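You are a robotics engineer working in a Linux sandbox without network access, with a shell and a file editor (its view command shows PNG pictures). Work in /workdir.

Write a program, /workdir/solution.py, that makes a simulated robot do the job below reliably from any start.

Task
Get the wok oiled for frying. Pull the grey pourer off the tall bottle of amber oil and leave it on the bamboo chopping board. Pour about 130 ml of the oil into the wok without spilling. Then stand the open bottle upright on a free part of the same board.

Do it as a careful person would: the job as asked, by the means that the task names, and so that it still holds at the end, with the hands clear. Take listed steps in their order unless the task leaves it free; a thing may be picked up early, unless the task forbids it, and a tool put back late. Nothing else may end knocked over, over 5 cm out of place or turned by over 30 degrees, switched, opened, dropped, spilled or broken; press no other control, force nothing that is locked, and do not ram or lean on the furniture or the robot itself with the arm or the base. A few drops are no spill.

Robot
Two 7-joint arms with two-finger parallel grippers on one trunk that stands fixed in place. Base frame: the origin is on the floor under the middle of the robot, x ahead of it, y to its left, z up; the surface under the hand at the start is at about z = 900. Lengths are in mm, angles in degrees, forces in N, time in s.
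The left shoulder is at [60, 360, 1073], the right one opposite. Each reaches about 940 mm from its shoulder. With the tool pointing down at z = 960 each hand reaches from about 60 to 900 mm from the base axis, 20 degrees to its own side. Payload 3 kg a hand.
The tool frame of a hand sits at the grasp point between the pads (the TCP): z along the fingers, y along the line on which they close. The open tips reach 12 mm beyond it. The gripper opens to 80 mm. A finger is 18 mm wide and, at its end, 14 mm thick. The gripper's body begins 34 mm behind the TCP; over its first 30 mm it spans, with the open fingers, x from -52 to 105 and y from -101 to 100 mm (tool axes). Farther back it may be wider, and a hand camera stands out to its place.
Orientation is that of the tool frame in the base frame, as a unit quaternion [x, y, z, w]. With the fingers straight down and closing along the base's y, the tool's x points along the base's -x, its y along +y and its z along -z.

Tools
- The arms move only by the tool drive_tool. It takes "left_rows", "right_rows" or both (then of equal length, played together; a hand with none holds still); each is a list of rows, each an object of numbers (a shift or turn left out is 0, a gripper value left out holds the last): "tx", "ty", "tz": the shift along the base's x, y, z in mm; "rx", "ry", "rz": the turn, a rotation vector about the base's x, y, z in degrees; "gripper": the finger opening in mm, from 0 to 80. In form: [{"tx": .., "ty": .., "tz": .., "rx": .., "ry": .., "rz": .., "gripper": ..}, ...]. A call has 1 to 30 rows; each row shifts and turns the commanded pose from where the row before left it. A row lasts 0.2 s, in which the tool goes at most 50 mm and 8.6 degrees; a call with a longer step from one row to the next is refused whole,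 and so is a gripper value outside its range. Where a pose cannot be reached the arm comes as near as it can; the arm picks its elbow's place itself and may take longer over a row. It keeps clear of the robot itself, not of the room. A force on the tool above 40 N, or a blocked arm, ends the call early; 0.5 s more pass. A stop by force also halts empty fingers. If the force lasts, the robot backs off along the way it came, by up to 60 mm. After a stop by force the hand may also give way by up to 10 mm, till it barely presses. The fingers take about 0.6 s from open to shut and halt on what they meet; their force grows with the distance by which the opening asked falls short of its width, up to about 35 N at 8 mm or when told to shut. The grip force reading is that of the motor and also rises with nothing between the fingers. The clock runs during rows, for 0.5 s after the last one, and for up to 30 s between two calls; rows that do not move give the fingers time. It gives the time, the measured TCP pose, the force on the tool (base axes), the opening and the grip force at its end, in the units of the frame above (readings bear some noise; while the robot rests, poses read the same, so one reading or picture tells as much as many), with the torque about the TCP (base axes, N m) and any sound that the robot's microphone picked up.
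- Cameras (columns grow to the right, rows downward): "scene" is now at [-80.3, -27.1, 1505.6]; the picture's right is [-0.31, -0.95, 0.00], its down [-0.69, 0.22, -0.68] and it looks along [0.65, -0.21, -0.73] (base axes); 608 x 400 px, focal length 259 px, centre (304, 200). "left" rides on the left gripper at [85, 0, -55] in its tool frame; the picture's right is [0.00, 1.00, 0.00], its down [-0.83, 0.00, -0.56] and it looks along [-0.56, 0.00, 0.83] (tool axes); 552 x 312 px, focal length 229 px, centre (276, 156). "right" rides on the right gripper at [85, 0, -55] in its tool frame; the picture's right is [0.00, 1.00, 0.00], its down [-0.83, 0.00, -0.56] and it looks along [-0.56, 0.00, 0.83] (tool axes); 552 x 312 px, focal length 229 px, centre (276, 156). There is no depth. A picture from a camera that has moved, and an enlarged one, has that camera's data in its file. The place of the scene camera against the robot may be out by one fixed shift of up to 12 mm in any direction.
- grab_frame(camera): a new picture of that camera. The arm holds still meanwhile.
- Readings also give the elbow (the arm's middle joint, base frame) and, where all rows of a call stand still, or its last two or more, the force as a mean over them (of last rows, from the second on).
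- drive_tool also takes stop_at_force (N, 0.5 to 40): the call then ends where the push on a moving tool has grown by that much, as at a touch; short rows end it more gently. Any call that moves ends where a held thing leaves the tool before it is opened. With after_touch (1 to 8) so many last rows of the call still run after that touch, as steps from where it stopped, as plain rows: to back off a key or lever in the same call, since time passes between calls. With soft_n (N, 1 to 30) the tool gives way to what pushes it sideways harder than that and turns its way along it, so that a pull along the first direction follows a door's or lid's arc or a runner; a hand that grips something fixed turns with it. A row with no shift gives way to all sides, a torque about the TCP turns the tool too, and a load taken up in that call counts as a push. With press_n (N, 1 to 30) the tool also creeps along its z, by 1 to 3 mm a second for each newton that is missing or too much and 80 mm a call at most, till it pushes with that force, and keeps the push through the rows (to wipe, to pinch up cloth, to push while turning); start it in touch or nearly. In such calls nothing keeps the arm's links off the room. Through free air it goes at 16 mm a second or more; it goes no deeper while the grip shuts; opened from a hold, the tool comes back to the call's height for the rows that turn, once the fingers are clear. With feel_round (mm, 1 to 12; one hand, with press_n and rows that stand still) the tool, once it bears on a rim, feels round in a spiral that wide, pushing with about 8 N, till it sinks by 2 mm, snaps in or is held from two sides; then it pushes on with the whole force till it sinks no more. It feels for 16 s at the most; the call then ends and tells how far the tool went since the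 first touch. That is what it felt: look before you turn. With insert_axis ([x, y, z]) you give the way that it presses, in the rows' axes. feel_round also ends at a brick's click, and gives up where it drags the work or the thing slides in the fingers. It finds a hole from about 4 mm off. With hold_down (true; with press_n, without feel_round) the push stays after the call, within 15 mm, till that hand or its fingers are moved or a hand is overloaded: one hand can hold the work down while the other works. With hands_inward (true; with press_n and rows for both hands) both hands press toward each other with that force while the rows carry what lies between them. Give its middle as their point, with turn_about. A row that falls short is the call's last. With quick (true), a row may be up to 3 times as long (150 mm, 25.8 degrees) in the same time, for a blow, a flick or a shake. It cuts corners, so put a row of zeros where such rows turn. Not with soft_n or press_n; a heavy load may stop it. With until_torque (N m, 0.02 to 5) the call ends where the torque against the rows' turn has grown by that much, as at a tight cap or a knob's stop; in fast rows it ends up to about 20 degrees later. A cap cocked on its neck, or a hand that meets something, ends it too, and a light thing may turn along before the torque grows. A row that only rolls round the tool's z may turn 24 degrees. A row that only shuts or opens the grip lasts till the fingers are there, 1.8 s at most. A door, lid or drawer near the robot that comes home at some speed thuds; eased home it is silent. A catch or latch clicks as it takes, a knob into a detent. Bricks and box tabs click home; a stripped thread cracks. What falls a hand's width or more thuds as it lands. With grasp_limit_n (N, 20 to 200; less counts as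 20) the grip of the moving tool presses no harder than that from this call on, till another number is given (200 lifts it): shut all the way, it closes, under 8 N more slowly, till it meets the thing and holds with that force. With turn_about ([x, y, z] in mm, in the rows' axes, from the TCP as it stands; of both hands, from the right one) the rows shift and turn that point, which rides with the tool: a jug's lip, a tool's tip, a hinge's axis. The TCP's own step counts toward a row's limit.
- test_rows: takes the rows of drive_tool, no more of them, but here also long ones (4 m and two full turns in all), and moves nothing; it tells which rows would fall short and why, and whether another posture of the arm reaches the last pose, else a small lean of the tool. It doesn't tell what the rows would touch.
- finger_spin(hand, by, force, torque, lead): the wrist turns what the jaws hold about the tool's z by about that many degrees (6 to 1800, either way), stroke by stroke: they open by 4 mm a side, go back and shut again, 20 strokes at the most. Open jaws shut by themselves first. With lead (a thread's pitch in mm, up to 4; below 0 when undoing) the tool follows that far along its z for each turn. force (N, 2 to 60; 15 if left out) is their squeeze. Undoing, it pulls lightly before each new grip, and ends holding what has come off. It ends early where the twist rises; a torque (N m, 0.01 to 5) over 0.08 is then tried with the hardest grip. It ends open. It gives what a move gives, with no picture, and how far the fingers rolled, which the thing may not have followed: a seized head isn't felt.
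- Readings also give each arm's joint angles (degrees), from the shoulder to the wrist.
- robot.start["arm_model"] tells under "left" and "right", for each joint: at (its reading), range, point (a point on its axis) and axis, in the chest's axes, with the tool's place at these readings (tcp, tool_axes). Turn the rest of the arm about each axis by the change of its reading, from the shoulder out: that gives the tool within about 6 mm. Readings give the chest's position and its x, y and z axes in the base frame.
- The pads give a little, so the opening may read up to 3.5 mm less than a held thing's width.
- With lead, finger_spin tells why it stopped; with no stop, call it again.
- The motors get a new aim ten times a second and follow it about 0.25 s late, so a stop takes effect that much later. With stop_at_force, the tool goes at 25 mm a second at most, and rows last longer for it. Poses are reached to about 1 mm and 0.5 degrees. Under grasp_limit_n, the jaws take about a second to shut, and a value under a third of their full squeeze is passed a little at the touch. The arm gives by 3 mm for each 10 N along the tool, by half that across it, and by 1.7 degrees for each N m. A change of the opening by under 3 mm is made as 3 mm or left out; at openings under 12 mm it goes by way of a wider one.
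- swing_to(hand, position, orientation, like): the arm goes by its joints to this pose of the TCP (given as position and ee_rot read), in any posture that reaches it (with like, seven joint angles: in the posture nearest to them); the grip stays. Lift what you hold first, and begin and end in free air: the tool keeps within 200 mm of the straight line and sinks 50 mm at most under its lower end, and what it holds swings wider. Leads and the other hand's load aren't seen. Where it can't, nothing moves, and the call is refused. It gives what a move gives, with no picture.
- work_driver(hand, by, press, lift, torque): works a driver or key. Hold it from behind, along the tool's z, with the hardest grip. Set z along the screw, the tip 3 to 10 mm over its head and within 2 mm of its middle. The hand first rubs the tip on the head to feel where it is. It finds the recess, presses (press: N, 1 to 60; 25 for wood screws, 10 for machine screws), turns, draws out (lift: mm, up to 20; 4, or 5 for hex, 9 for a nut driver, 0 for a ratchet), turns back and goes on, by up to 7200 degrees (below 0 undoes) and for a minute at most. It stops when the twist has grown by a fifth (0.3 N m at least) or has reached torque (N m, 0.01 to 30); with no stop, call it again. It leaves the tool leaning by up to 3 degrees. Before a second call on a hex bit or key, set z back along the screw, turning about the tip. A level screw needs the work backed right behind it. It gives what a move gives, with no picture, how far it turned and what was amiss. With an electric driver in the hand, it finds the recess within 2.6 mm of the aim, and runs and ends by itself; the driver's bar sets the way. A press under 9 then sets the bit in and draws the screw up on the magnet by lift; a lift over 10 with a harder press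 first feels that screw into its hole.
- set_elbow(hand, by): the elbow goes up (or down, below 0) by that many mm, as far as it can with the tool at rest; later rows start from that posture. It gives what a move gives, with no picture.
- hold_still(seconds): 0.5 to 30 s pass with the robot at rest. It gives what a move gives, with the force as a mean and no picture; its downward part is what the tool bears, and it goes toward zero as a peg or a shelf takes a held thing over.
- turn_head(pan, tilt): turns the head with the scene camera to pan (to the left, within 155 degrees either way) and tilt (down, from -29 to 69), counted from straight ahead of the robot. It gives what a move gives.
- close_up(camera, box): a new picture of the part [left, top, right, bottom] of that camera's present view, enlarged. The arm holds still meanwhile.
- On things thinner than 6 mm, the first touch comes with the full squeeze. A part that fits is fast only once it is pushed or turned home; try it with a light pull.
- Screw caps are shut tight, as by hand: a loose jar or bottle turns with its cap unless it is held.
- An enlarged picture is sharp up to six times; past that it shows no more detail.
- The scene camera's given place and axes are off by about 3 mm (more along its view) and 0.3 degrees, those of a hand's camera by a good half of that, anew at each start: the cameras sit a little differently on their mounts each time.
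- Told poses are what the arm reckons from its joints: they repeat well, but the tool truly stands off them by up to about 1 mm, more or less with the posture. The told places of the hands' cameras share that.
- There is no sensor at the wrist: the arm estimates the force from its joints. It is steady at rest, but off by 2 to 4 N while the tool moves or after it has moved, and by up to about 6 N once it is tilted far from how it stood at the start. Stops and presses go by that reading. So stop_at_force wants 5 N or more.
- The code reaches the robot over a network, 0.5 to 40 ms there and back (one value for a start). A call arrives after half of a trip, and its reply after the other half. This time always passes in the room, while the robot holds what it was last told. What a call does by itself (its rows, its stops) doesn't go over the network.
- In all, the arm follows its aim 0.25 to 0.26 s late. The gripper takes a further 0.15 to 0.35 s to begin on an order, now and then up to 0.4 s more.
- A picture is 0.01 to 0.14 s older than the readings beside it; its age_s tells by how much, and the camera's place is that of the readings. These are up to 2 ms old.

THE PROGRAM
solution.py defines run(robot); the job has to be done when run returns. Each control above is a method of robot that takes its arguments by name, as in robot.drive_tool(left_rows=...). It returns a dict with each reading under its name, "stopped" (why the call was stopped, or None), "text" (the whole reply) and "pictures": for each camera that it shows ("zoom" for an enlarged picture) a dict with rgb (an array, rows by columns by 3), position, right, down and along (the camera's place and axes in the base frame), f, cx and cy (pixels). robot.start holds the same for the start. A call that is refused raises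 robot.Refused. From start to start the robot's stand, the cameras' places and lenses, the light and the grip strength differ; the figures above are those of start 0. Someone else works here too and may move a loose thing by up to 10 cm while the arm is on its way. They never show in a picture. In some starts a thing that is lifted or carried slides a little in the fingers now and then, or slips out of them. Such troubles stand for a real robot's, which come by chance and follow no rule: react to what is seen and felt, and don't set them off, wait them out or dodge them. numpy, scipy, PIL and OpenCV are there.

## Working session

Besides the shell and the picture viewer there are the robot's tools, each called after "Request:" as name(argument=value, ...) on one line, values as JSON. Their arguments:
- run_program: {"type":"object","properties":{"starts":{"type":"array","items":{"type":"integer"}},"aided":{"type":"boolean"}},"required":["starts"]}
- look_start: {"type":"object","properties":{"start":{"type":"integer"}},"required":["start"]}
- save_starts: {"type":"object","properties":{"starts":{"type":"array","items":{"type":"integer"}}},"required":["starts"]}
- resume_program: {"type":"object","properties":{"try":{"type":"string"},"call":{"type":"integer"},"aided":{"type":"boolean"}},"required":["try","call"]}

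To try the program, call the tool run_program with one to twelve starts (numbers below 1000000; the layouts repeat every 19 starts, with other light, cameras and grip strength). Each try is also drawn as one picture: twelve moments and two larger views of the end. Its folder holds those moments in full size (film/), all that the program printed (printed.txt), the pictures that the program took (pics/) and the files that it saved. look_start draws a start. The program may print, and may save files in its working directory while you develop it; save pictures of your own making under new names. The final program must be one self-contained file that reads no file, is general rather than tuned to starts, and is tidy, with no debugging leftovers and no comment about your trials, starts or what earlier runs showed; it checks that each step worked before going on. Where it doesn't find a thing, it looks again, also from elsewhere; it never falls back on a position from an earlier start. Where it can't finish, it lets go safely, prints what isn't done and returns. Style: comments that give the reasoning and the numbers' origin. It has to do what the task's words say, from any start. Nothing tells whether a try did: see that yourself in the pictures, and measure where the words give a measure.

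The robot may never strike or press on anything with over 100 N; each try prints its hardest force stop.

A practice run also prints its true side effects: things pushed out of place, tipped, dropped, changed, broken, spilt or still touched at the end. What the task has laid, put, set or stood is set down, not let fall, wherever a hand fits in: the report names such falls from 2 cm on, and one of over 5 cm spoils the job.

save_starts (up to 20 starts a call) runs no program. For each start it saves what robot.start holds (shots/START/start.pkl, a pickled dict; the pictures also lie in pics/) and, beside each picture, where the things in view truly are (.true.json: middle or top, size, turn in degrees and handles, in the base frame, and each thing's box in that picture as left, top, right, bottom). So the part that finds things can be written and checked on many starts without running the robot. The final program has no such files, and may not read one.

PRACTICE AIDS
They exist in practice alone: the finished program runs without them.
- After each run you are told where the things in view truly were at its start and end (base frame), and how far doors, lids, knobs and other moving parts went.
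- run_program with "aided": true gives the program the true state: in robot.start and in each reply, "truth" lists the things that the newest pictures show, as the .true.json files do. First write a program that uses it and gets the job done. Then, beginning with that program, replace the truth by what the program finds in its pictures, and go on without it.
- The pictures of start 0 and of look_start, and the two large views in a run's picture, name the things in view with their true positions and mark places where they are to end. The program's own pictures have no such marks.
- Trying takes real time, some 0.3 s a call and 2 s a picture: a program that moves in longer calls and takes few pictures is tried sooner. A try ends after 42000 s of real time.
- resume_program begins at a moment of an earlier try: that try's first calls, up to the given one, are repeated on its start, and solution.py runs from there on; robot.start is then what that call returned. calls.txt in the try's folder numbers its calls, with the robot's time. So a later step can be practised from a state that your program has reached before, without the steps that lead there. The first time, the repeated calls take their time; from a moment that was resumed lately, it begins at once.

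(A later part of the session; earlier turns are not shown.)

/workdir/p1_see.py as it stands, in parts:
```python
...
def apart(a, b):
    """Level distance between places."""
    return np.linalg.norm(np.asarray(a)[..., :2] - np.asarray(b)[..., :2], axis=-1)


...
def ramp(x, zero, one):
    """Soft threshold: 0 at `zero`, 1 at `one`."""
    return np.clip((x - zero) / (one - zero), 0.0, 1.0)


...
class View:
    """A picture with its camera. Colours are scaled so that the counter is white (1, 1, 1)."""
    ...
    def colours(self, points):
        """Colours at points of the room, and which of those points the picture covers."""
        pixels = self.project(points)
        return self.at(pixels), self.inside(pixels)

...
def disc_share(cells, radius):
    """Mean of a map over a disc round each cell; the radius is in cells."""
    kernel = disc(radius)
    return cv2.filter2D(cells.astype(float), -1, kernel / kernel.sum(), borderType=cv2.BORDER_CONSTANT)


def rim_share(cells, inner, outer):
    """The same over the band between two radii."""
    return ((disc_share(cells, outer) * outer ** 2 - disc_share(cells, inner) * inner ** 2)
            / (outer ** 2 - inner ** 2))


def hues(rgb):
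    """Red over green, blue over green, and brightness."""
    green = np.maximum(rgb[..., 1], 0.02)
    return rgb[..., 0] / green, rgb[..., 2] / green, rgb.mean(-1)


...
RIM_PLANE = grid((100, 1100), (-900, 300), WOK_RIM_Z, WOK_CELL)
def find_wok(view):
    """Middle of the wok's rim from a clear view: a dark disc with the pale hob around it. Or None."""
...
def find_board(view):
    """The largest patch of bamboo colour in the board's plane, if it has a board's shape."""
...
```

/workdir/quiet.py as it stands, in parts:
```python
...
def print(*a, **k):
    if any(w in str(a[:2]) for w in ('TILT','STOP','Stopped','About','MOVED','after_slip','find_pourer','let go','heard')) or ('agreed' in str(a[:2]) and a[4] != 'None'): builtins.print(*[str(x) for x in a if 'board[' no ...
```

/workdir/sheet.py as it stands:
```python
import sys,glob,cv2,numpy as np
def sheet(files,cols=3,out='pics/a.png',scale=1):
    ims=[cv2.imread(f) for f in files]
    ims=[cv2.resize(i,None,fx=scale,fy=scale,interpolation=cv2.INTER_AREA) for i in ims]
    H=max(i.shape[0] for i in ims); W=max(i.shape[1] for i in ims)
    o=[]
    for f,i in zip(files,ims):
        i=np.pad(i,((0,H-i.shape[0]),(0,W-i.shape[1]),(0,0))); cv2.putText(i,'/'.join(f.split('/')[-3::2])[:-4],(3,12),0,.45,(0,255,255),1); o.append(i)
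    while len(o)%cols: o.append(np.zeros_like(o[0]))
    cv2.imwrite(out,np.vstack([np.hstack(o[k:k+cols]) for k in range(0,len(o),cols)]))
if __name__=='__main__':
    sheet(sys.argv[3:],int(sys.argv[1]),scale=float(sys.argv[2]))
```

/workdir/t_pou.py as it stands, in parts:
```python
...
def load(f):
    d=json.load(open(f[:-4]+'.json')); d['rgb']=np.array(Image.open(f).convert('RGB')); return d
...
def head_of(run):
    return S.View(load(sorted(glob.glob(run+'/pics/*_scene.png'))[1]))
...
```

Request:
run_program(starts=[32,33,34,35,36,37,38,39])

```text
start 32: the program ran to its end; ended at 149 s after 103 calls; force stops 0; side effects: none; picture: runs/026_start32/film.png
truly, at the start (base frame, mm): oil bottle middle [840.0, 50.0, 1013.0], turned -90.0 degrees; wok middle [490.0, -321.0, 1016.0], turned -148.0 degrees; bamboo chopping board middle [780.0, 360.0, 909.0], turned -90.0 degrees; pourer lid middle [840.0, 45.0, 1156.0], turned to -0.0 degrees (shut 0.0, open 75.0); oil pourer middle [840.0, 50.0, 1140.0], turned -90.0 degrees; dial middle [660.0, -15.0, 948.0], turned to 0.0 degrees (shut 0.0, open 355.0); bottle cap middle [880.0, -35.0, 1053.0], turned -100.0 degrees; kitchen timer middle [660.0, -15.0, 917.0], turned -90.0 degrees; wooden spatula middle [775.0, -105.0, 906.0], turned 1.0 degrees
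truly, at the end (base frame, mm): oil bottle middle [685.0, 194.0, 1031.0], turned -90.0 degrees; wok middle [490.0, -321.0, 1016.0], turned -148.0 degrees; bamboo chopping board middle [780.0, 360.0, 909.0], turned -90.0 degrees; pourer lid middle [761.0, 532.0, 947.0], turned to -0.0 degrees (shut 0.0, open 75.0); carrot slice middle [699.0, 488.0, 925.0], turned 104.0 degrees; dip dish middle [660.0, 75.0, 920.0], turned -90.0 degrees; carrot slice middle [699.0, 489.0, 920.0], turned 102.0 degrees; carrot slice middle [737.0, 473.0, 926.0], turned 3.0 degrees; oil pourer middle [761.0, 537.0, 931.0], turned -90.0 degrees; dial middle [660.0, -15.0, 948.0], turned to 0.0 degrees (shut 0.0, open 355.0); carrot stick middle [740.0, 395.0, 930.0], turned -29.0 degrees; green bean middle [703.0, 630.0, 919.0], turned -174.0 degrees; carrot stick middle [734.0, 387.0, 931.0], turned -19.0 degrees; green bean middle [700.0, 637.0, 919.0], turned -176.0 degrees; carrot slice middle [737.0, 392.0, 926.0], turned -21.0 degrees; green bean middle [701.0, 643.0, 919.0], turned -168.0 degrees
truly, parts that move: pourer lid turns from 0 (shut) to 75 (open) degrees: -0 at the start, -0 to -0 on the way, -0 at the end; dial turns from 0 (shut) to 355 (open) degrees: 0 at the start, 0 to 0 on the way, 0 at the end
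46 agreed_level [..] -> 84.5 best 85.0 0.145 rival 77.5 0.015
76 find_pourer   [762.9 536.3 918. ] 60 -> [762.1 531.9 918. ] 
  TILT 93.44
131 agreed_level [..] -> 37.5 best 37.25 0.219 rival 104.5 0.016
About 128 ml of oil are in the wok.

start 33: the program ran to its end; ended at 164 s after 115 calls; force stops 0; side effects: none; picture: runs/026_start33/film.png
truly, at the start (base frame, mm): oil bottle middle [790.0, 0.0, 1013.0], turned -90.0 degrees; wok middle [440.0, -371.0, 1016.0], turned -148.0 degrees; bamboo chopping board middle [730.0, 310.0, 909.0], turned -90.0 degrees; pourer lid middle [790.0, -5.0, 1156.0], turned to -0.0 degrees (shut 0.0, open 75.0); oil pourer middle [790.0, 0.0, 1140.0], turned -90.0 degrees; carrot stick middle [658.0, 273.0, 929.0], turned 20.0 degrees; carrot stick middle [681.0, 284.0, 932.0], turned 26.0 degrees; carrot stick middle [662.0, 287.0, 924.0], turned -5.0 degrees; carrot stick middle [677.0, 292.0, 931.0], turned 22.0 degrees; carrot stick middle [674.0, 274.0, 925.0], turned -4.0 degrees; carrot stick middle [674.0, 280.0, 925.0], turned -6.0 degrees; carrot stick middle [670.0, 263.0, 920.0], turned 2.0 degrees; carrot stick middle [667.0, 306.0, 924.0], turned -15.0 degrees; carrot stick middle [673.0, 292.0, 926.0], turned -10.0 degrees; carrot stick middle [672.0, 298.0, 925.0], turned -11.0 degrees; carrot stick middle [674.0, 321.0, 931.0], turned -12.0 degrees
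truly, at the end (base frame, mm): oil bottle middle [632.0, 147.0, 1031.0], turned -88.0 degrees; wok middle [440.0, -371.0, 1016.0], turned -148.0 degrees; bamboo chopping board middle [730.0, 310.0, 909.0], turned -90.0 degrees; pourer lid middle [726.0, 481.0, 947.0], turned to -0.0 degrees (shut 0.0, open 75.0); carrot slice middle [649.0, 438.0, 925.0], turned 104.0 degrees; dip dish middle [610.0, 25.0, 920.0], turned -90.0 degrees; carrot slice middle [649.0, 439.0, 920.0], turned 102.0 degrees; carrot slice middle [687.0, 423.0, 926.0], turned 3.0 degrees; oil pourer middle [726.0, 487.0, 931.0], turned -96.0 degrees; dial middle [610.0, -65.0, 948.0], turned to 0.0 degrees (shut 0.0, open 355.0); green bean middle [653.0, 580.0, 919.0], turned -174.0 degrees; green bean middle [650.0, 587.0, 919.0], turned -176.0 degrees; carrot stick middle [690.0, 345.0, 930.0], turned -29.0 degrees; green bean middle [651.0, 593.0, 919.0], turned -168.0 degrees; green bean middle [630.0, 618.0, 930.0], turned -139.0 degrees; carrot stick middle [684.0, 337.0, 931.0], turned -19.0 degrees
truly, parts that move: pourer lid turns from 0 (shut) to 75 (open) degrees: -0 at the start, -0 to -0 on the way, -0 at the end; dial turns from 0 (shut) to 355 (open) degrees: 0 at the start, 0 to 0 on the way, 0 at the end
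  STOP 19.6 stopped in row 4 (left hand): the held thing left the tool; the commanded pose is now the measured one
24 after_slip  left -> None 
61 agreed_level [..] -> 71.8 best 71.75 0.151 rival 48.0 0.019
93 find_pourer   [726.4 485.7 918. ] 60 -> [723.7 482.  918. ] 
  TILT 96.0
147 agreed_level [..] -> 22.8 best 22.25 0.149 rival 105.0 0.016
About 134 ml of oil are in the wok.

start 34: the program ran to its end; ended at 163 s after 115 calls; force stops 0; side effects: none; picture: runs/026_start34/film.png
truly, at the start (base frame, mm): oil bottle middle [840.0, 50.0, 1013.0], turned -90.0 degrees; wok middle [490.0, -321.0, 1016.0], turned -148.0 degrees; bamboo chopping board middle [780.0, 360.0, 909.0], turned -90.0 degrees; carrot stick middle [708.0, 323.0, 929.0], turned 20.0 degrees; carrot stick middle [730.0, 334.0, 932.0], turned 26.0 degrees; carrot stick middle [727.0, 342.0, 931.0], turned 22.0 degrees; carrot stick middle [712.0, 337.0, 924.0], turned -5.0 degrees; carrot stick middle [724.0, 371.0, 931.0], turned -12.0 degrees; carrot stick middle [717.0, 356.0, 924.0], turned -15.0 degrees; carrot stick middle [728.0, 378.0, 931.0], turned -13.0 degrees; carrot stick middle [722.0, 348.0, 925.0], turned -11.0 degrees; carrot stick middle [723.0, 342.0, 926.0], turned -10.0 degrees; carrot stick middle [724.0, 324.0, 925.0], turned -4.0 degrees; carrot stick middle [734.0, 387.0, 931.0], turned -19.0 degrees; carrot stick middle [725.0, 370.0, 926.0], turned -12.0 degrees; carrot stick middle [720.0, 313.0, 920.0], turned 2.0 degrees
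truly, at the end (base frame, mm): oil bottle middle [684.0, 204.0, 1031.0], turned -88.0 degrees; wok middle [490.0, -321.0, 1016.0], turned -148.0 degrees; bamboo chopping board middle [780.0, 360.0, 909.0], turned -90.0 degrees; pourer lid middle [774.0, 530.0, 947.0], turned to -0.0 degrees (shut 0.0, open 75.0); carrot slice middle [699.0, 488.0, 925.0], turned 104.0 degrees; dip dish middle [660.0, 75.0, 920.0], turned -90.0 degrees; carrot slice middle [699.0, 489.0, 920.0], turned 102.0 degrees; carrot slice middle [737.0, 473.0, 926.0], turned 3.0 degrees; oil pourer middle [773.0, 535.0, 931.0], turned -82.0 degrees; dial middle [660.0, -15.0, 948.0], turned to 0.0 degrees (shut 0.0, open 355.0); green bean middle [703.0, 630.0, 919.0], turned -174.0 degrees; green bean middle [700.0, 637.0, 919.0], turned -176.0 degrees; carrot stick middle [740.0, 395.0, 930.0], turned -29.0 degrees; green bean middle [700.0, 643.0, 919.0], turned -168.0 degrees; green bean middle [680.0, 668.0, 930.0], turned -139.0 degrees; green bean middle [710.0, 654.0, 924.0], turned -159.0 degrees
truly, parts that move: dial turns from 0 (shut) to 355 (open) degrees: 0 at the start, 0 to 0 on the way, 0 at the end; pourer lid turns from 0 (shut) to 75 (open) degrees: -0 at the start, -0 to -0 on the way, -0 at the end
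  STOP 19.0 stopped in row 4 (left hand): the held thing left the tool; the commanded pose is now the measured one
23 after_slip  left -> None 
59 agreed_level [..] -> 68.8 best 68.75 0.173 rival 106.25 0.015
90 find_pourer   [773.9 537.4 918. ] 60 -> [774.1 531.2 918. ] 
  TILT 96.85
145 agreed_level [..] -> 21.0 best 20.75 0.146 rival 103.75 0.016
About 131 ml of oil are in the wok.

start 35: the program ran to its end; ended at 151 s after 105 calls; force stops 0; side effects: none; picture: runs/026_start35/film.png
truly, at the start (base frame, mm): oil bottle middle [790.0, 0.0, 1013.0], turned -90.0 degrees; wok middle [440.0, -371.0, 1016.0], turned -148.0 degrees; bamboo chopping board middle [730.0, 310.0, 909.0], turned -90.0 degrees; pourer lid middle [790.0, -5.0, 1156.0], turned to -0.0 degrees (shut 0.0, open 75.0); oil pourer middle [790.0, 0.0, 1140.0], turned -90.0 degrees; dial middle [610.0, -65.0, 948.0], turned to 0.0 degrees (shut 0.0, open 355.0); carrot stick middle [658.0, 273.0, 929.0], turned 20.0 degrees; carrot stick middle [681.0, 284.0, 932.0], turned 26.0 degrees; carrot stick middle [677.0, 292.0, 931.0], turned 22.0 degrees; carrot stick middle [662.0, 287.0, 924.0], turned -5.0 degrees; carrot stick middle [674.0, 274.0, 925.0], turned -4.0 degrees; carrot stick middle [670.0, 263.0, 920.0], turned 2.0 degrees; carrot stick middle [672.0, 269.0, 920.0], turned -2.0 degrees; carrot stick middle [673.0, 292.0, 926.0], turned -10.0 degrees; carrot stick middle [672.0, 298.0, 925.0], turned -11.0 degrees; carrot stick middle [667.0, 306.0, 924.0], turned -15.0 degrees
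truly, at the end (base frame, mm): oil bottle middle [632.0, 150.0, 1031.0], turned -90.0 degrees; wok middle [440.0, -371.0, 1016.0], turned -148.0 degrees; bamboo chopping board middle [730.0, 310.0, 909.0], turned -90.0 degrees; pourer lid middle [726.0, 476.0, 947.0], turned to -0.0 degrees (shut 0.0, open 75.0); carrot slice middle [649.0, 438.0, 925.0], turned 104.0 degrees; dip dish middle [610.0, 25.0, 920.0], turned -90.0 degrees; carrot slice middle [649.0, 439.0, 920.0], turned 102.0 degrees; carrot slice middle [687.0, 423.0, 926.0], turned 3.0 degrees; oil pourer middle [726.0, 481.0, 931.0], turned -90.0 degrees; dial middle [610.0, -65.0, 948.0], turned to 0.0 degrees (shut 0.0, open 355.0); green bean middle [653.0, 580.0, 919.0], turned -174.0 degrees; green bean middle [650.0, 587.0, 919.0], turned -176.0 degrees; carrot stick middle [690.0, 345.0, 930.0], turned -29.0 degrees; green bean middle [651.0, 593.0, 919.0], turned -168.0 degrees; green bean middle [630.0, 618.0, 930.0], turned -139.0 degrees; green bean middle [661.0, 604.0, 924.0], turned -159.0 degrees
truly, parts that move: pourer lid turns from 0 (shut) to 75 (open) degrees: -0 at the start, -0 to -0 on the way, -0 at the end; dial turns from 0 (shut) to 355 (open) degrees: 0 at the start, 0 to 0 on the way, 0 at the end
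46 agreed_level [..] -> 68.2 best 68.25 0.176 rival 103.75 0.015
76 find_pourer   [726.3 485.5 918. ] 60 -> [726.2 476.7 918. ] 
  TILT 96.56
133 agreed_level [..] -> 21.8 best 21.75 0.126 rival 109.5 0.017
About 127 ml of oil are in the wok.

start 36: the program ran to its end; ended at 120 s after 89 calls; force stops 0; side effects: none; picture: runs/026_start36/film.png
truly, at the start (base frame, mm): oil bottle middle [790.0, 0.0, 1013.0], turned -90.0 degrees; wok middle [440.0, -371.0, 1016.0], turned -148.0 degrees; bamboo chopping board middle [730.0, 310.0, 909.0], turned -90.0 degrees; pourer lid middle [790.0, -5.0, 1156.0], turned to -0.0 degrees (shut 0.0, open 75.0); oil pourer middle [790.0, 0.0, 1140.0], turned -90.0 degrees
truly, at the end (base frame, mm): oil bottle middle [487.0, 95.0, 1013.0], turned -84.0 degrees; wok middle [440.0, -371.0, 1016.0], turned -148.0 degrees; bamboo chopping board middle [730.0, 310.0, 909.0], turned -90.0 degrees; pourer lid middle [609.0, 370.0, 947.0], turned to -0.0 degrees (shut 0.0, open 75.0); oil pourer middle [608.0, 375.0, 931.0], turned -81.0 degrees; carrot slice middle [649.0, 438.0, 925.0], turned 104.0 degrees; carrot slice middle [649.0, 439.0, 920.0], turned 102.0 degrees; carrot slice middle [687.0, 423.0, 926.0], turned 3.0 degrees; dip dish middle [610.0, 25.0, 920.0], turned -90.0 degrees; dial middle [610.0, -65.0, 948.0], turned to 0.0 degrees (shut 0.0, open 355.0); carrot stick middle [678.0, 328.0, 931.0], turned -13.0 degrees; carrot stick middle [684.0, 337.0, 931.0], turned -19.0 degrees; carrot stick middle [647.0, 305.0, 920.0], turned -12.0 degrees; carrot stick middle [674.0, 321.0, 931.0], turned -12.0 degrees; carrot stick middle [690.0, 345.0, 930.0], turned -29.0 degrees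; carrot slice middle [687.0, 342.0, 926.0], turned -21.0 degrees
truly, parts that move: pourer lid turns from 0 (shut) to 75 (open) degrees: -0 at the start, -0 to -0 on the way, -0 at the end; dial turns from 0 (shut) to 355 (open) degrees: 0 at the start, 0 to 0 on the way, 0 at the end; hob back right knob turns from 0 (shut) to 160 (open) degrees: 0 at the start, 0 to 0 on the way, 0 at the end; hob front right knob turns from 0 (shut) to 160 (open) degrees: 0 at the start, 0 to 0 on the way, 0 at the end; hob back left knob turns from 0 (shut) to 160 (open) degrees: 0 at the start, 0 to 0 on the way, 0 at the end
46 agreed_level [..] -> 72.2 best 72.5 0.124 rival 61.0 0.017
75 find_pourer   [608.4 374.  918. ] 60 -> [610.1 372.6 918. ] 
Stopped: I can't bring the bottle beside the wok. Not done: pour the oil, stand the bottle on the board.

start 37: the program ran to its end; ended at 148 s after 103 calls; force stops 0; side effects: none; picture: runs/026_start37/film.png
truly, at the start (base frame, mm): oil bottle middle [790.0, 0.0, 1013.0], turned -90.0 degrees; wok middle [440.0, -371.0, 1016.0], turned -148.0 degrees; bamboo chopping board middle [730.0, 310.0, 909.0], turned -90.0 degrees; dial middle [610.0, -65.0, 948.0], turned to 0.0 degrees (shut 0.0, open 355.0); oil pourer middle [790.0, 0.0, 1140.0], turned -90.0 degrees; bottle cap middle [830.0, -85.0, 1053.0], turned -100.0 degrees; kitchen timer middle [610.0, -65.0, 917.0], turned -90.0 degrees; wooden spatula middle [725.0, -155.0, 906.0], turned 1.0 degrees
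truly, at the end (base frame, mm): oil bottle middle [631.0, 153.0, 1031.0], turned -87.0 degrees; wok middle [440.0, -371.0, 1016.0], turned -148.0 degrees; bamboo chopping board middle [730.0, 310.0, 909.0], turned -90.0 degrees; pourer lid middle [720.0, 487.0, 947.0], turned to -0.0 degrees (shut 0.0, open 75.0); carrot slice middle [649.0, 438.0, 925.0], turned 104.0 degrees; dip dish middle [610.0, 25.0, 920.0], turned -90.0 degrees; carrot slice middle [649.0, 439.0, 920.0], turned 102.0 degrees; carrot slice middle [687.0, 423.0, 926.0], turned 3.0 degrees; oil pourer middle [720.0, 492.0, 931.0], turned -84.0 degrees; dial middle [610.0, -65.0, 948.0], turned to 0.0 degrees (shut 0.0, open 355.0); green bean middle [653.0, 580.0, 919.0], turned -174.0 degrees; green bean middle [650.0, 587.0, 919.0], turned -176.0 degrees; green bean middle [630.0, 618.0, 930.0], turned -139.0 degrees; green bean middle [651.0, 593.0, 919.0], turned -168.0 degrees; green bean middle [661.0, 604.0, 924.0], turned -159.0 degrees; green bean middle [673.0, 575.0, 914.0], turned -176.0 degrees
truly, parts that move: dial turns from 0 (shut) to 355 (open) degrees: 0 at the start, 0 to 0 on the way, 0 at the end; pourer lid turns from 0 (shut) to 75 (open) degrees: -0 at the start, -0 to -0 on the way, -0 at the end
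46 agreed_level [..] -> 81.0 best 81.25 0.171 rival 101.5 0.020
76 find_pourer   [719.5 492.  918. ] 60 -> [719.9 491.1 918. ] 
  TILT 93.77
130 agreed_level [..] -> 33.8 best 34.25 0.200 rival 104.75 0.017
About 129 ml of oil are in the wok.

start 38: the program ran to its end; ended at 172 s after 121 calls; force stops 0; side effects: none; picture: runs/026_start38/film.png
truly, at the start (base frame, mm): oil bottle middle [840.0, -50.0, 1013.0], turned -90.0 degrees; wok middle [490.0, -421.0, 1016.0], turned -148.0 degrees; bamboo chopping board middle [780.0, 260.0, 909.0], turned -90.0 degrees
truly, at the end (base frame, mm): oil bottle middle [682.0, 97.0, 1031.0], turned -88.0 degrees; wok middle [490.0, -421.0, 1016.0], turned -148.0 degrees; bamboo chopping board middle [780.0, 260.0, 909.0], turned -90.0 degrees; carrot slice middle [699.0, 388.0, 925.0], turned 104.0 degrees; dip dish middle [660.0, -25.0, 920.0], turned -90.0 degrees; carrot slice middle [699.0, 389.0, 920.0], turned 102.0 degrees; carrot slice middle [737.0, 373.0, 926.0], turned 3.0 degrees; oil pourer middle [779.0, 439.0, 929.0], turned 150.0 degrees; dial middle [660.0, -115.0, 948.0], turned to 0.0 degrees (shut 0.0, open 355.0); pourer lid middle [782.0, 455.0, 924.0], turned to 0.0 degrees (shut 0.0, open 75.0); green bean middle [703.0, 530.0, 919.0], turned -174.0 degrees; green bean middle [700.0, 537.0, 919.0], turned -176.0 degrees; carrot stick middle [740.0, 295.0, 930.0], turned -29.0 degrees; green bean middle [700.0, 543.0, 919.0], turned -168.0 degrees; green bean middle [680.0, 568.0, 930.0], turned -139.0 degrees; green bean middle [710.0, 554.0, 924.0], turned -159.0 degrees
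truly, parts that move: pourer lid turns from 0 (shut) to 75 (open) degrees: -0 at the start, -0 to -0 on the way, 0 at the end; dial turns from 0 (shut) to 355 (open) degrees: 0 at the start, 0 to 0 on the way, 0 at the end
48 agreed_level [..] -> 74.8 best 75.0 0.195 rival 107.0 0.012
  STOP 68.8 stopped in row 6 (left hand): the held thing left the tool; the commanded pose is now the measured one
81 find_pourer   [531.1 244.8 918. ] 300 -> [665.3 342.2 918. ] 
85 find_pourer   [665.3 342.2 918. ] 60 -> [664.3 341.1 918. ] 
103 find_pourer   [777.  438.3 918. ] 60 -> [779.5 440.8 918. ] 
  TILT 95.12
154 agreed_level [..] -> 26.2 best 26.25 0.110 rival 75.75 0.017
About 133 ml of oil are in the wok.

start 39: the program ran to its end; ended at 147 s after 106 calls; force stops 0; side effects: none; picture: runs/026_start39/film.png
truly, at the start (base frame, mm): oil bottle middle [790.0, 50.0, 1013.0], turned -90.0 degrees; wok middle [440.0, -321.0, 1016.0], turned -148.0 degrees; bamboo chopping board middle [730.0, 360.0, 909.0], turned -90.0 degrees; pourer lid middle [790.0, 45.0, 1156.0], turned to -0.0 degrees (shut 0.0, open 75.0); dial middle [610.0, -15.0, 948.0], turned to 0.0 degrees (shut 0.0, open 355.0); oil pourer middle [790.0, 50.0, 1140.0], turned -90.0 degrees; kitchen timer middle [610.0, -15.0, 917.0], turned -90.0 degrees
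truly, at the end (base frame, mm): oil bottle middle [637.0, 200.0, 1031.0], turned -89.0 degrees; wok middle [440.0, -321.0, 1016.0], turned -148.0 degrees; bamboo chopping board middle [730.0, 360.0, 909.0], turned -90.0 degrees; pourer lid middle [726.0, 535.0, 947.0], turned to -0.0 degrees (shut 0.0, open 75.0); carrot slice middle [649.0, 488.0, 925.0], turned 104.0 degrees; dip dish middle [610.0, 75.0, 920.0], turned -90.0 degrees; carrot slice middle [649.0, 489.0, 920.0], turned 102.0 degrees; carrot slice middle [687.0, 473.0, 926.0], turned 3.0 degrees; oil pourer middle [726.0, 540.0, 931.0], turned -90.0 degrees; dial middle [610.0, -15.0, 948.0], turned to 0.0 degrees (shut 0.0, open 355.0); green bean middle [653.0, 630.0, 919.0], turned -174.0 degrees; green bean middle [650.0, 637.0, 919.0], turned -176.0 degrees; green bean middle [650.0, 643.0, 919.0], turned -168.0 degrees; carrot stick middle [690.0, 395.0, 930.0], turned -29.0 degrees; green bean middle [630.0, 668.0, 930.0], turned -139.0 degrees; green bean middle [660.0, 654.0, 924.0], turned -159.0 degrees
truly, parts that move: pourer lid turns from 0 (shut) to 75 (open) degrees: -0 at the start, -0 to -0 on the way, -0 at the end; dial turns from 0 (shut) to 355 (open) degrees: 0 at the start, 0 to 0 on the way, 0 at the end
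44 agreed_level [..] -> 78.2 best 78.5 0.089 rival 50.5 0.013
74 find_pourer   [726.  537.4 918. ] 60 -> [725.9 534.4 918. ] 
  TILT 94.47
129 agreed_level [..] -> 32.8 best 32.75 0.070 rival 107.25 0.016
About 124 ml of oil are in the wok.
```

```bash
cd /workdir && ls runs/026_start36/pics/*.png | tr '\n' ' '; tail -32 runs/026_start36/calls.txt | cut -c1-100; python3 sheet.py 3 1.15 $(ls runs/026_start36/pics/*right.png | tail -8 | head -5) $(ls runs/026_start35/pics/*right.png | tail -5 | head -1)
```

```text
runs/026_start36/pics/000_left.png runs/026_start36/pics/000_right.png runs/026_start36/pics/000_scene.png runs/026_start36/pics/007_scene.png runs/026_start36/pics/010_left.png runs/026_start36/pics/013_left.png runs/026_start36/pics/015_left.png runs/026_start36/pics/033_right.png runs/026_start36/pics/035_right.png runs/026_start36/pics/037_left.png runs/026_start36/pics/038_zoom.png runs/026_start36/pics/041_left.png runs/026_start36/pics/042_zoom.png runs/026_start36/pics/044_left.png runs/026_start36/pics/046_right.png runs/026_start36/pics/050_right.png runs/026_start36/pics/070_left.png runs/026_start36/pics/076_right.png runs/026_start36/pics/078_right.png runs/026_start36/pics/080_right.png runs/026_start36/pics/083_right.png runs/026_start36/pics/085_right.png runs/026_start36/pics/087_right.png runs/026_start36/pics/090_right.png runs/026_start36/pics/092_right.png 58 75.0 s grab_frame
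59 76.8 s drive_tool
60 78.9 s drive_tool
61 86.0 s drive_tool
62 88.3 s drive_tool
63 88.3 s grab_frame
64 89.3 s drive_tool
65 89.3 s grab_frame
66 90.4 s drive_tool
67 90.4 s grab_frame
68 91.4 s drive_tool
69 91.4 s grab_frame
70 93.9 s drive_tool
71 94.0 s grab_frame
72 95.7 s drive_tool
73 95.7 s grab_frame
74 96.7 s drive_tool
75 96.7 s grab_frame
76 97.7 s drive_tool
77 97.7 s grab_frame
78 98.7 s hold_still
79 100.3 s drive_tool
80 101.0 s drive_tool
81 102.0 s hold_still
82 108.5 s drive_tool
83 110.1 s drive_tool
84 111.9 s drive_tool
85 114.7 s drive_tool
86 116.2 s drive_tool
87 117.5 s drive_tool
88 118.7 s drive_tool
89 120.4 s drive_tool
```

View /workdir/pics/a.png

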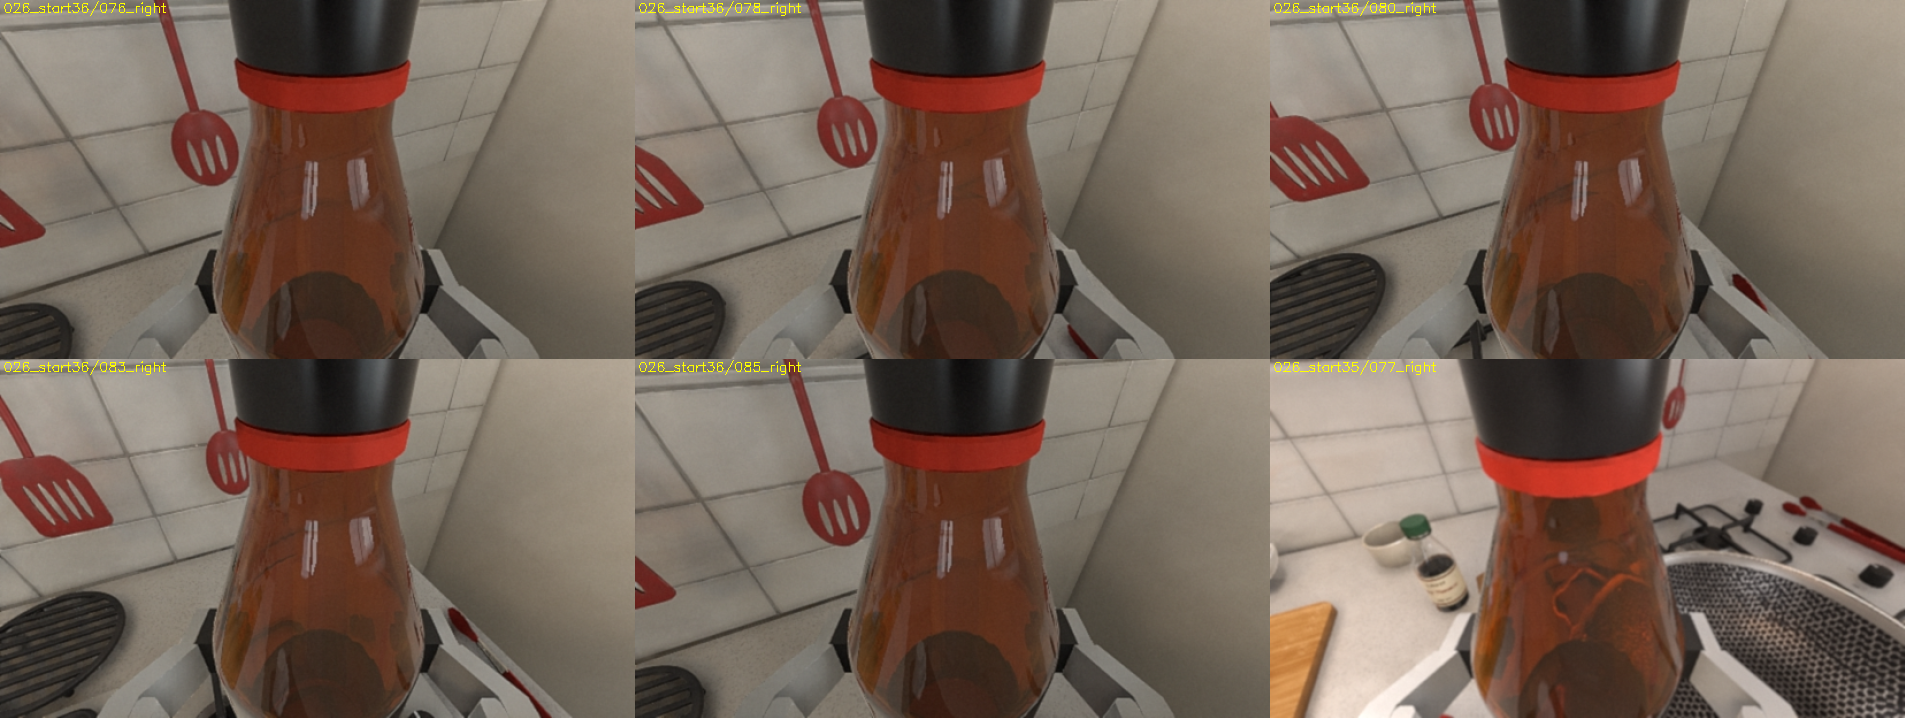

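```bash
cd /workdir && cat > t_wok.py <<'E'
import glob,sys,numpy as np,cv2,t_pou as T
from PIL import Image
S=T.S
def parts(view):
    rgb, seen = view.colours(S.RIM_PLANE)
    red, _, light = S.hues(cv2.GaussianBlur(rgb, (0, 0), 1.0))
    dark = S.ramp(light, 0.75, 0.55) * (red < 1.5) * seen
    inner, outer = (S.WOK_R - 8) / S.WOK_CELL, (S.WOK_R + 25) / S.WOK_CELL
    return rgb,dark,S.disc_share(dark, inner) - S.rim_share(dark, inner, outer)
v=T.head_of('runs/026_start36'); print(v.white,S.find_wok(v))
rgb,dark,sc=parts(v); print(sc.max())
im=np.hstack([np.clip(rgb*170,0,255),np.repeat(dark[...,None]*255,3,2),np.repeat(np.clip(sc,0,1)[...,None]*255,3,2)])
im=cv2.resize(im[::-1,::-1].astype(np.uint8),None,fx=2,fy=2)
sc0=np.array(Image.open('runs/026_start36/pics/007_scene.png').convert('RGB'))
Image.fromarray(np.vstack([im,np.pad(sc0,((0,0),(0,im.shape[1]-608),(0,0)))])).save('pics/a.png')
E
python3 t_wok.py; cat t_see.py; ls shots | wc -l
```

```text
[191. 180. 170.] [ 750. -805. 1037.]
0.3759780403982062
import pickle,json
from p1_see import *
def truth(s):
    T={}
    for c in ['scene','left','right']:
        for t in json.load(open(f'shots/{s}/pics/000_{c}.true.json'))['things']: T[t['name']]=np.array(t['centre'])
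    return T
def e(a,b): return None if a is None else (a[:2]-b[:2]).round().astype(int).tolist()
if __name__=='__main__':
  for s in range(0,19,3):
    d=pickle.load(open(f'shots/{s}/start.pkl','rb')); T=truth(s); V={c:View(p) for c,p in d['pictures'].items()}
    bo=[e(find_bottle(V[c]),T['oil bottle']) for c in ['scene','left','right']]
    wk=[e(find_wok(V[c]),T['wok']+[70,33,0]) for c in ['scene','right']]
    B=[find_board(V[c]) for c in ['scene','left']]
    bd=T['bamboo chopping board']; st=bd+[-243,-200,0]
    print(s,'bottle',bo,'wok',wk,'board',[b and e(b.middle,bd) for b in B],[b and e(b.free_spot(32,45,st+[100,250,0],st,220),bd) for b in B])
19
```

View /workdir/pics/a.png

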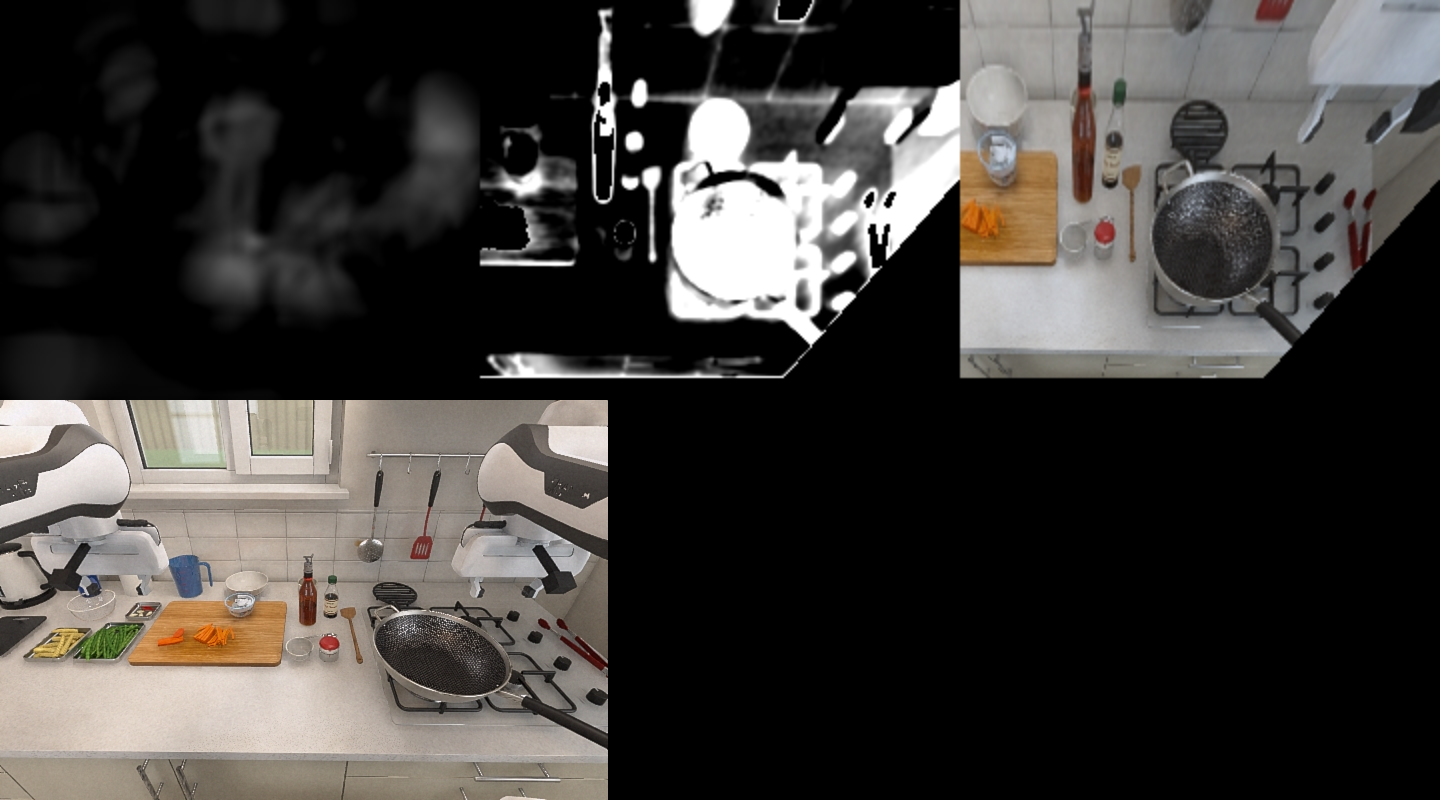

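Request:
save_starts(starts=[1000,1001,1002,1003,1004,1005,1006,1007,1008,1009,1010,1011,1012,1013,1014,1015,1016,1017,1018,1019])

```text
shots/1000: start.pkl, pics/000_scene.true.json, pics/000_right.true.json, pics/000_left.true.json
shots/1001: start.pkl, pics/000_scene.true.json, pics/000_right.true.json, pics/000_left.true.json
shots/1002: start.pkl, pics/000_scene.true.json, pics/000_right.true.json, pics/000_left.true.json
shots/1003: start.pkl, pics/000_scene.true.json, pics/000_right.true.json, pics/000_left.true.json
shots/1004: start.pkl, pics/000_scene.true.json, pics/000_right.true.json, pics/000_left.true.json
shots/1005: start.pkl, pics/000_scene.true.json, pics/000_right.true.json, pics/000_left.true.json
shots/1006: start.pkl, pics/000_scene.true.json, pics/000_right.true.json, pics/000_left.true.json
shots/1007: start.pkl, pics/000_scene.true.json, pics/000_right.true.json, pics/000_left.true.json
shots/1008: start.pkl, pics/000_scene.true.json, pics/000_right.true.json, pics/000_left.true.json
shots/1009: start.pkl, pics/000_scene.true.json, pics/000_right.true.json, pics/000_left.true.json
shots/1010: start.pkl, pics/000_scene.true.json, pics/000_right.true.json, pics/000_left.true.json
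shots/1011: start.pkl, pics/000_scene.true.json, pics/000_right.true.json, pics/000_left.true.json
shots/1012: start.pkl, pics/000_scene.true.json, pics/000_right.true.json, pics/000_left.true.json
shots/1013: start.pkl, pics/000_scene.true.json, pics/000_right.true.json, pics/000_left.true.json
shots/1014: start.pkl, pics/000_scene.true.json, pics/000_right.true.json, pics/000_left.true.json
shots/1015: start.pkl, pics/000_scene.true.json, pics/000_right.true.json, pics/000_left.true.json
shots/1016: start.pkl, pics/000_scene.true.json, pics/000_right.true.json, pics/000_left.true.json
shots/1017: start.pkl, pics/000_scene.true.json, pics/000_right.true.json, pics/000_left.true.json
shots/1018: start.pkl, pics/000_scene.true.json, pics/000_right.true.json, pics/000_left.true.json
shots/1019: start.pkl, pics/000_scene.true.json, pics/000_right.true.json, pics/000_left.true.json
```

Request:
save_starts(starts=[1020,1021,1022,1023,1024,1025,1026,1027,1028,1029,1030,1031,1032,1033,1034,1035,1036,1037,1038,1039])

```text
shots/1020: start.pkl, pics/000_scene.true.json, pics/000_right.true.json, pics/000_left.true.json
shots/1021: start.pkl, pics/000_scene.true.json, pics/000_right.true.json, pics/000_left.true.json
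shots/1022: start.pkl, pics/000_scene.true.json, pics/000_right.true.json, pics/000_left.true.json
shots/1023: start.pkl, pics/000_scene.true.json, pics/000_right.true.json, pics/000_left.true.json
shots/1024: start.pkl, pics/000_scene.true.json, pics/000_right.true.json, pics/000_left.true.json
shots/1025: start.pkl, pics/000_scene.true.json, pics/000_right.true.json, pics/000_left.true.json
shots/1026: start.pkl, pics/000_scene.true.json, pics/000_right.true.json, pics/000_left.true.json
shots/1027: start.pkl, pics/000_scene.true.json, pics/000_right.true.json, pics/000_left.true.json
shots/1028: start.pkl, pics/000_scene.true.json, pics/000_right.true.json, pics/000_left.true.json
shots/1029: start.pkl, pics/000_scene.true.json, pics/000_right.true.json, pics/000_left.true.json
shots/1030: start.pkl, pics/000_scene.true.json, pics/000_right.true.json, pics/000_left.true.json
shots/1031: start.pkl, pics/000_scene.true.json, pics/000_right.true.json, pics/000_left.true.json
shots/1032: start.pkl, pics/000_scene.true.json, pics/000_right.true.json, pics/000_left.true.json
shots/1033: start.pkl, pics/000_scene.true.json, pics/000_right.true.json, pics/000_left.true.json
shots/1034: start.pkl, pics/000_scene.true.json, pics/000_right.true.json, pics/000_left.true.json
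shots/1035: start.pkl, pics/000_scene.true.json, pics/000_right.true.json, pics/000_left.true.json
shots/1036: start.pkl, pics/000_scene.true.json, pics/000_right.true.json, pics/000_left.true.json
shots/1037: start.pkl, pics/000_scene.true.json, pics/000_right.true.json, pics/000_left.true.json
shots/1038: start.pkl, pics/000_scene.true.json, pics/000_right.true.json, pics/000_left.true.json
shots/1039: start.pkl, pics/000_scene.true.json, pics/000_right.true.json, pics/000_left.true.json
```

```bash
cd /workdir && cat > t_wok.py <<'E'
import glob,sys,json,pickle,numpy as np,cv2,t_pou as T
from scipy import ndimage
S=T.S
def score(view,sig=1.0,soft=0.04,R=S.WOK_R-4,band=6):
    rgb, seen = view.colours(S.RIM_PLANE)
    shade=np.log(rgb.mean(-1)+0.1)
    slope=np.array([ndimage.gaussian_filter(shade,sig,order=o) for o in ((1,0),(0,1))])
    slope*=ndimage.binary_erosion(seen,iterations=3)/(np.hypot(*slope)+soft)
    n=int((R+band)/S.WOK_CELL)+2
    out=np.mgrid[-n:n+1,-n:n+1]*S.WOK_CELL; r=np.hypot(*out)
    ring=np.abs(r-R)<band
    return sum(cv2.filter2D(s,-1,o*ring/R/ring.sum(),borderType=cv2.BORDER_CONSTANT) for s,o in zip(slope.astype(float),out))
def truth(s):
    for c in ['scene','left','right']:
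        for t in json.load(open(f'{s}/pics/000_{c}.true.json'))['things']:
            if t['name']=='wok': return np.array(t['centre'])+[70,33,0]
V=[]
for s in sorted(glob.glob('shots/*')):
    d=pickle.load(open(s+'/start.pkl','rb'))
    for c in ('scene','right'): V.append((s+c,S.View(d['pictures'][c]),truth(s)))
for r in sorted(glob.glob('runs/0*')):
    fs=sorted(glob.glob(r+'/pics/*_scene.png'))
    if len(fs)>1 and fs[0].endswith('000_scene.png'):
        v=T.head_of(r); b=S.find_board(v)
        if b is not None: V.append((r+'head',v,np.round((b.middle-[730,310,0])/50)*50+[510,-338,0]))
if __name__=='__main__':
  for kw in (dict(),dict(R=152),dict(R=148),dict(R=152,band=9),dict(R=152,sig=1.5),dict(R=152,soft=0.1),dict(R=152,sig=1.5,soft=0.1)):
    res={'scene':[],'right':[],'head':[]}
    for n,v,t in V:
        sc=score(v,**kw); d=S.apart(S.RIM_PLANE,t); b=np.unravel_index(np.argmax(sc),sc.shape)
        res[[k for k in res if n.endswith(k)][0]].append((sc[d<30].max(),sc[d>50].max(),*(S.RIM_PLANE[b]-t)[:2]))
    print(kw)
    for k,a in res.items():
        a=np.array(a); print('  ',k,len(a),'true',np.percentile(a[:,0],[0,10,50]).round(2),'false',np.percentile(a[:,1],[50,100]).round(2),'err',np.median(a[:,2:],0),np.sort(np.hypot(*a[:,2:].T))[-4:].round())
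E
python3 t_wok.py
```

```text
{}
   scene 59 true [0.26 0.36 0.47] false [0.3  0.35] err [-5. 13.] [34. 37. 37. 39.]
   right 59 true [0.3  0.41 0.53] false [0.28 0.38] err [-15.  13.] [28. 31. 31. 34.]
   head 42 true [0.06 0.35 0.49] false [0.31 0.47] err [-5.  8.] [ 42.  47.  82. 102.]
{'R': 152}
   scene 59 true [0.49 0.62 0.72] false [0.29 0.34] err [-5.  8.] [23. 23. 24. 27.]
   right 59 true [0.33 0.44 0.62] false [0.29 0.39] err [-10.  13.] [23. 23. 23. 24.]
   head 42 true [0.04 0.49 0.74] false [0.29 0.53] err [-10.   8.] [ 42.  47.  83. 102.]
{'R': 148}
   scene 59 true [0.74 0.77 0.79] false [0.27 0.31] err [-10.   8.] [23. 24. 27. 28.]
   right 59 true [0.34 0.45 0.65] false [0.3  0.38] err [-10.  13.] [20. 20. 21. 23.]
   head 42 true [0.04 0.52 0.78] false [0.26 0.56] err [-10.   8.] [ 47.  48.  83. 107.]
{'R': 152, 'band': 9}
   scene 59 true [0.44 0.53 0.62] false [0.26 0.31] err [-10.  13.] [24. 24. 24. 24.]
   right 59 true [0.28 0.4  0.55] false [0.26 0.36] err [-10.  13.] [23. 23. 23. 24.]
   head 42 true [0.05 0.42 0.62] false [0.24 0.47] err [-10.   8.] [ 42.  47.  83. 102.]
{'R': 152, 'sig': 1.5}
   scene 59 true [0.6  0.66 0.74] false [0.3  0.35] err [-10.   8.] [24. 24. 27. 28.]
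   right 59 true [0.31 0.42 0.59] false [0.3  0.42] err [-15.  13.] [23. 23. 24. 24.]
   head 42 true [0.08 0.48 0.75] false [0.3  0.52] err [-10.   8.] [ 42.  47.  83. 107.]
{'R': 152, 'soft': 0.1}
   scene 59 true [0.4  0.5  0.58] false [0.21 0.25] err [-5.  8.] [21. 23. 23. 24.]
   right 59 true [0.27 0.37 0.51] false [0.22 0.3 ] err [-10.  13.] [23. 23. 23. 24.]
   head 42 true [0.04 0.39 0.6 ] false [0.21 0.42] err [-10.   8.] [ 42.  47.  83. 102.]
{'R': 152, 'sig': 1.5, 'soft': 0.1}
   scene 59 true [0.45 0.5  0.57] false [0.21 0.25] err [-10.   8.] [24. 24. 27. 28.]
   right 59 true [0.25 0.33 0.47] false [0.23 0.32] err [-15.  13.] [23. 23. 23. 24.]
   head 42 true [0.05 0.37 0.57] false [0.21 0.38] err [-10.   8.] [ 42.  47.  83. 102.]
```

```bash
cd /workdir && cat > t_wok2.py <<'E'
from t_wok import *
for kw in (dict(R=148),dict(R=145),dict(R=142),dict(R=146,sig=1.3)):
    res={'scene':[],'right':[],'head':[]}
    for n,v,t in V:
        if n.endswith('head') and int(n[5:8])<9: continue
        sc=score(v,**kw); d=S.apart(S.RIM_PLANE,t); b=np.unravel_index(np.argmax(sc),sc.shape)
        res[[k for k in res if n.endswith(k)][0]].append((sc[d<30].max(),sc[d>50].max(),*(S.RIM_PLANE[b]-t)[:2]))
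        if kw==dict(R=148) and n.endswith('head'): print(n,round(sc.max(),2),S.RIM_PLANE[b]-t,S.find_wok(v)-t)
    print(kw)
    for k,a in res.items():
        a=np.array(a); print('  ',k,len(a),'true',np.percentile(a[:,0],[0,10,50]).round(2),'false',np.percentile(a[:,1],[50,100]).round(2),'err',np.median(a[:,2:],0),np.sort(np.hypot(*a[:,2:].T))[-4:].round())
E
python3 t_wok2.py
```

```text
runs/009_start0head 0.78 [-15.  18. 137.] [-20.  13. 137.]
runs/009_start2head 0.77 [  0.   3. 137.] [ -5.   8. 137.]
runs/009_start3head 0.8 [ -5.   8. 137.] [-10.   8. 137.]
runs/009_start4head 0.76 [ -5.   3. 137.] [-10.   3. 137.]
runs/009_start7head 0.79 [-10.  18. 137.] [-15.  18. 137.]
runs/011_start3head 0.8 [ -5.   8. 137.] [ -5.  13. 137.]
runs/011_start7head 0.81 [-10.  18. 137.] [-15.  18. 137.]
runs/011_start8head 0.76 [ -5.  13. 137.] [-10.  13. 137.]
runs/011_start9head 0.76 [-15.   8. 137.] [-80.  58. 137.]
runs/012_start10head 0.78 [-10.   3. 137.] [-10.   8. 137.]
runs/012_start11head 0.78 [-15.  13. 137.] [-20.  13. 137.]
runs/012_start12head 0.78 [  0.  13. 137.] [ -5.  18. 137.]
runs/012_start13head 0.76 [ -5.  18. 137.] [ -5.  18. 137.]
runs/012_start9head 0.76 [-15.   8. 137.] [-20.   8. 137.]
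runs/013_start20head 0.77 [-10.   3. 137.] [-10.   8. 137.]
runs/013_start21head 0.77 [-15.  -2. 137.] [-15.   3. 137.]
runs/013_start22head 0.74 [ -5.   8. 137.] [-10.   8. 137.]
runs/013_start23head 0.75 [-10.   3. 137.] [-10.   3. 137.]
runs/013_start24head 0.79 [-10.   3. 137.] [-10.   8. 137.]
runs/013_start25head 0.75 [ -5.   8. 137.] [ -5.   8. 137.]
runs/013_start26head 0.78 [-10.   8. 137.] [-15.   8. 137.]
runs/013_start27head 0.79 [-15.  13. 137.] [-15.  13. 137.]
runs/013_start28head 0.79 [-10.   3. 137.] [-15.   8. 137.]
runs/013_start29head 0.78 [-15.  13. 137.] [-20.  18. 137.]
runs/013_start30head 0.79 [-10.   8. 137.] [-90.  43. 137.]
runs/013_start31head 0.74 [ -5.  13. 137.] [-10.  13. 137.]
runs/026_start32head 0.76 [-10.   8. 137.] [-15.   8. 137.]
runs/026_start33head 0.79 [ -5.  13. 137.] [-10.  13. 137.]
runs/026_start34head 0.78 [-10.  13. 137.] [-15.  13. 137.]
runs/026_start35head 0.78 [-10.   3. 137.] [-90.  28. 137.]
runs/026_start36head 0.8 [-10.   3. 137.] [ 240. -467.  137.]
runs/026_start37head 0.81 [ -5.  13. 137.] [-10.  13. 137.]
runs/026_start38head 0.78 [-15.   3. 137.] [-15.   3. 137.]
runs/026_start39head 0.75 [ -5.   3. 137.] [-10.   8. 137.]
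{'R': 148}
   scene 59 true [0.74 0.77 0.79] false [0.27 0.31] err [-10.   8.] [23. 24. 27. 28.]
   right 59 true [0.34 0.45 0.65] false [0.3  0.38] err [-10.  13.] [20. 20. 21. 23.]
   head 34 true [0.74 0.75 0.78] false [0.26 0.27] err [-10.   8.] [20. 21. 21. 23.]
{'R': 145}
   scene 59 true [0.61 0.64 0.71] false [0.26 0.31] err [-10.   8.] [24. 27. 27. 28.]
   right 59 true [0.33 0.44 0.59] false [0.29 0.41] err [-5. 13.] [20. 23. 23. 24.]
   head 34 true [0.59 0.61 0.66] false [0.27 0.28] err [-10.   8.] [21. 21. 23. 24.]
{'R': 142}
   scene 59 true [0.39 0.42 0.52] false [0.28 0.32] err [-5. 13.] [24. 27. 27. 28.]
   right 59 true [0.33 0.4  0.46] false [0.28 0.42] err [-5. 13.] [23. 23. 24. 25.]
   head 34 true [0.4  0.42 0.46] false [0.28 0.29] err [-10.   8.] [23. 24. 24. 25.]
{'R': 146, 'sig': 1.3}
   scene 59 true [0.72 0.74 0.77] false [0.28 0.31] err [-10.   8.] [24. 27. 27. 28.]
   right 59 true [0.32 0.44 0.64] false [0.3  0.43] err [-10.  13.] [21. 23. 23. 24.]
   head 34 true [0.7  0.71 0.74] false [0.28 0.3 ] err [-10.   8.] [20. 21. 21. 23.]
```

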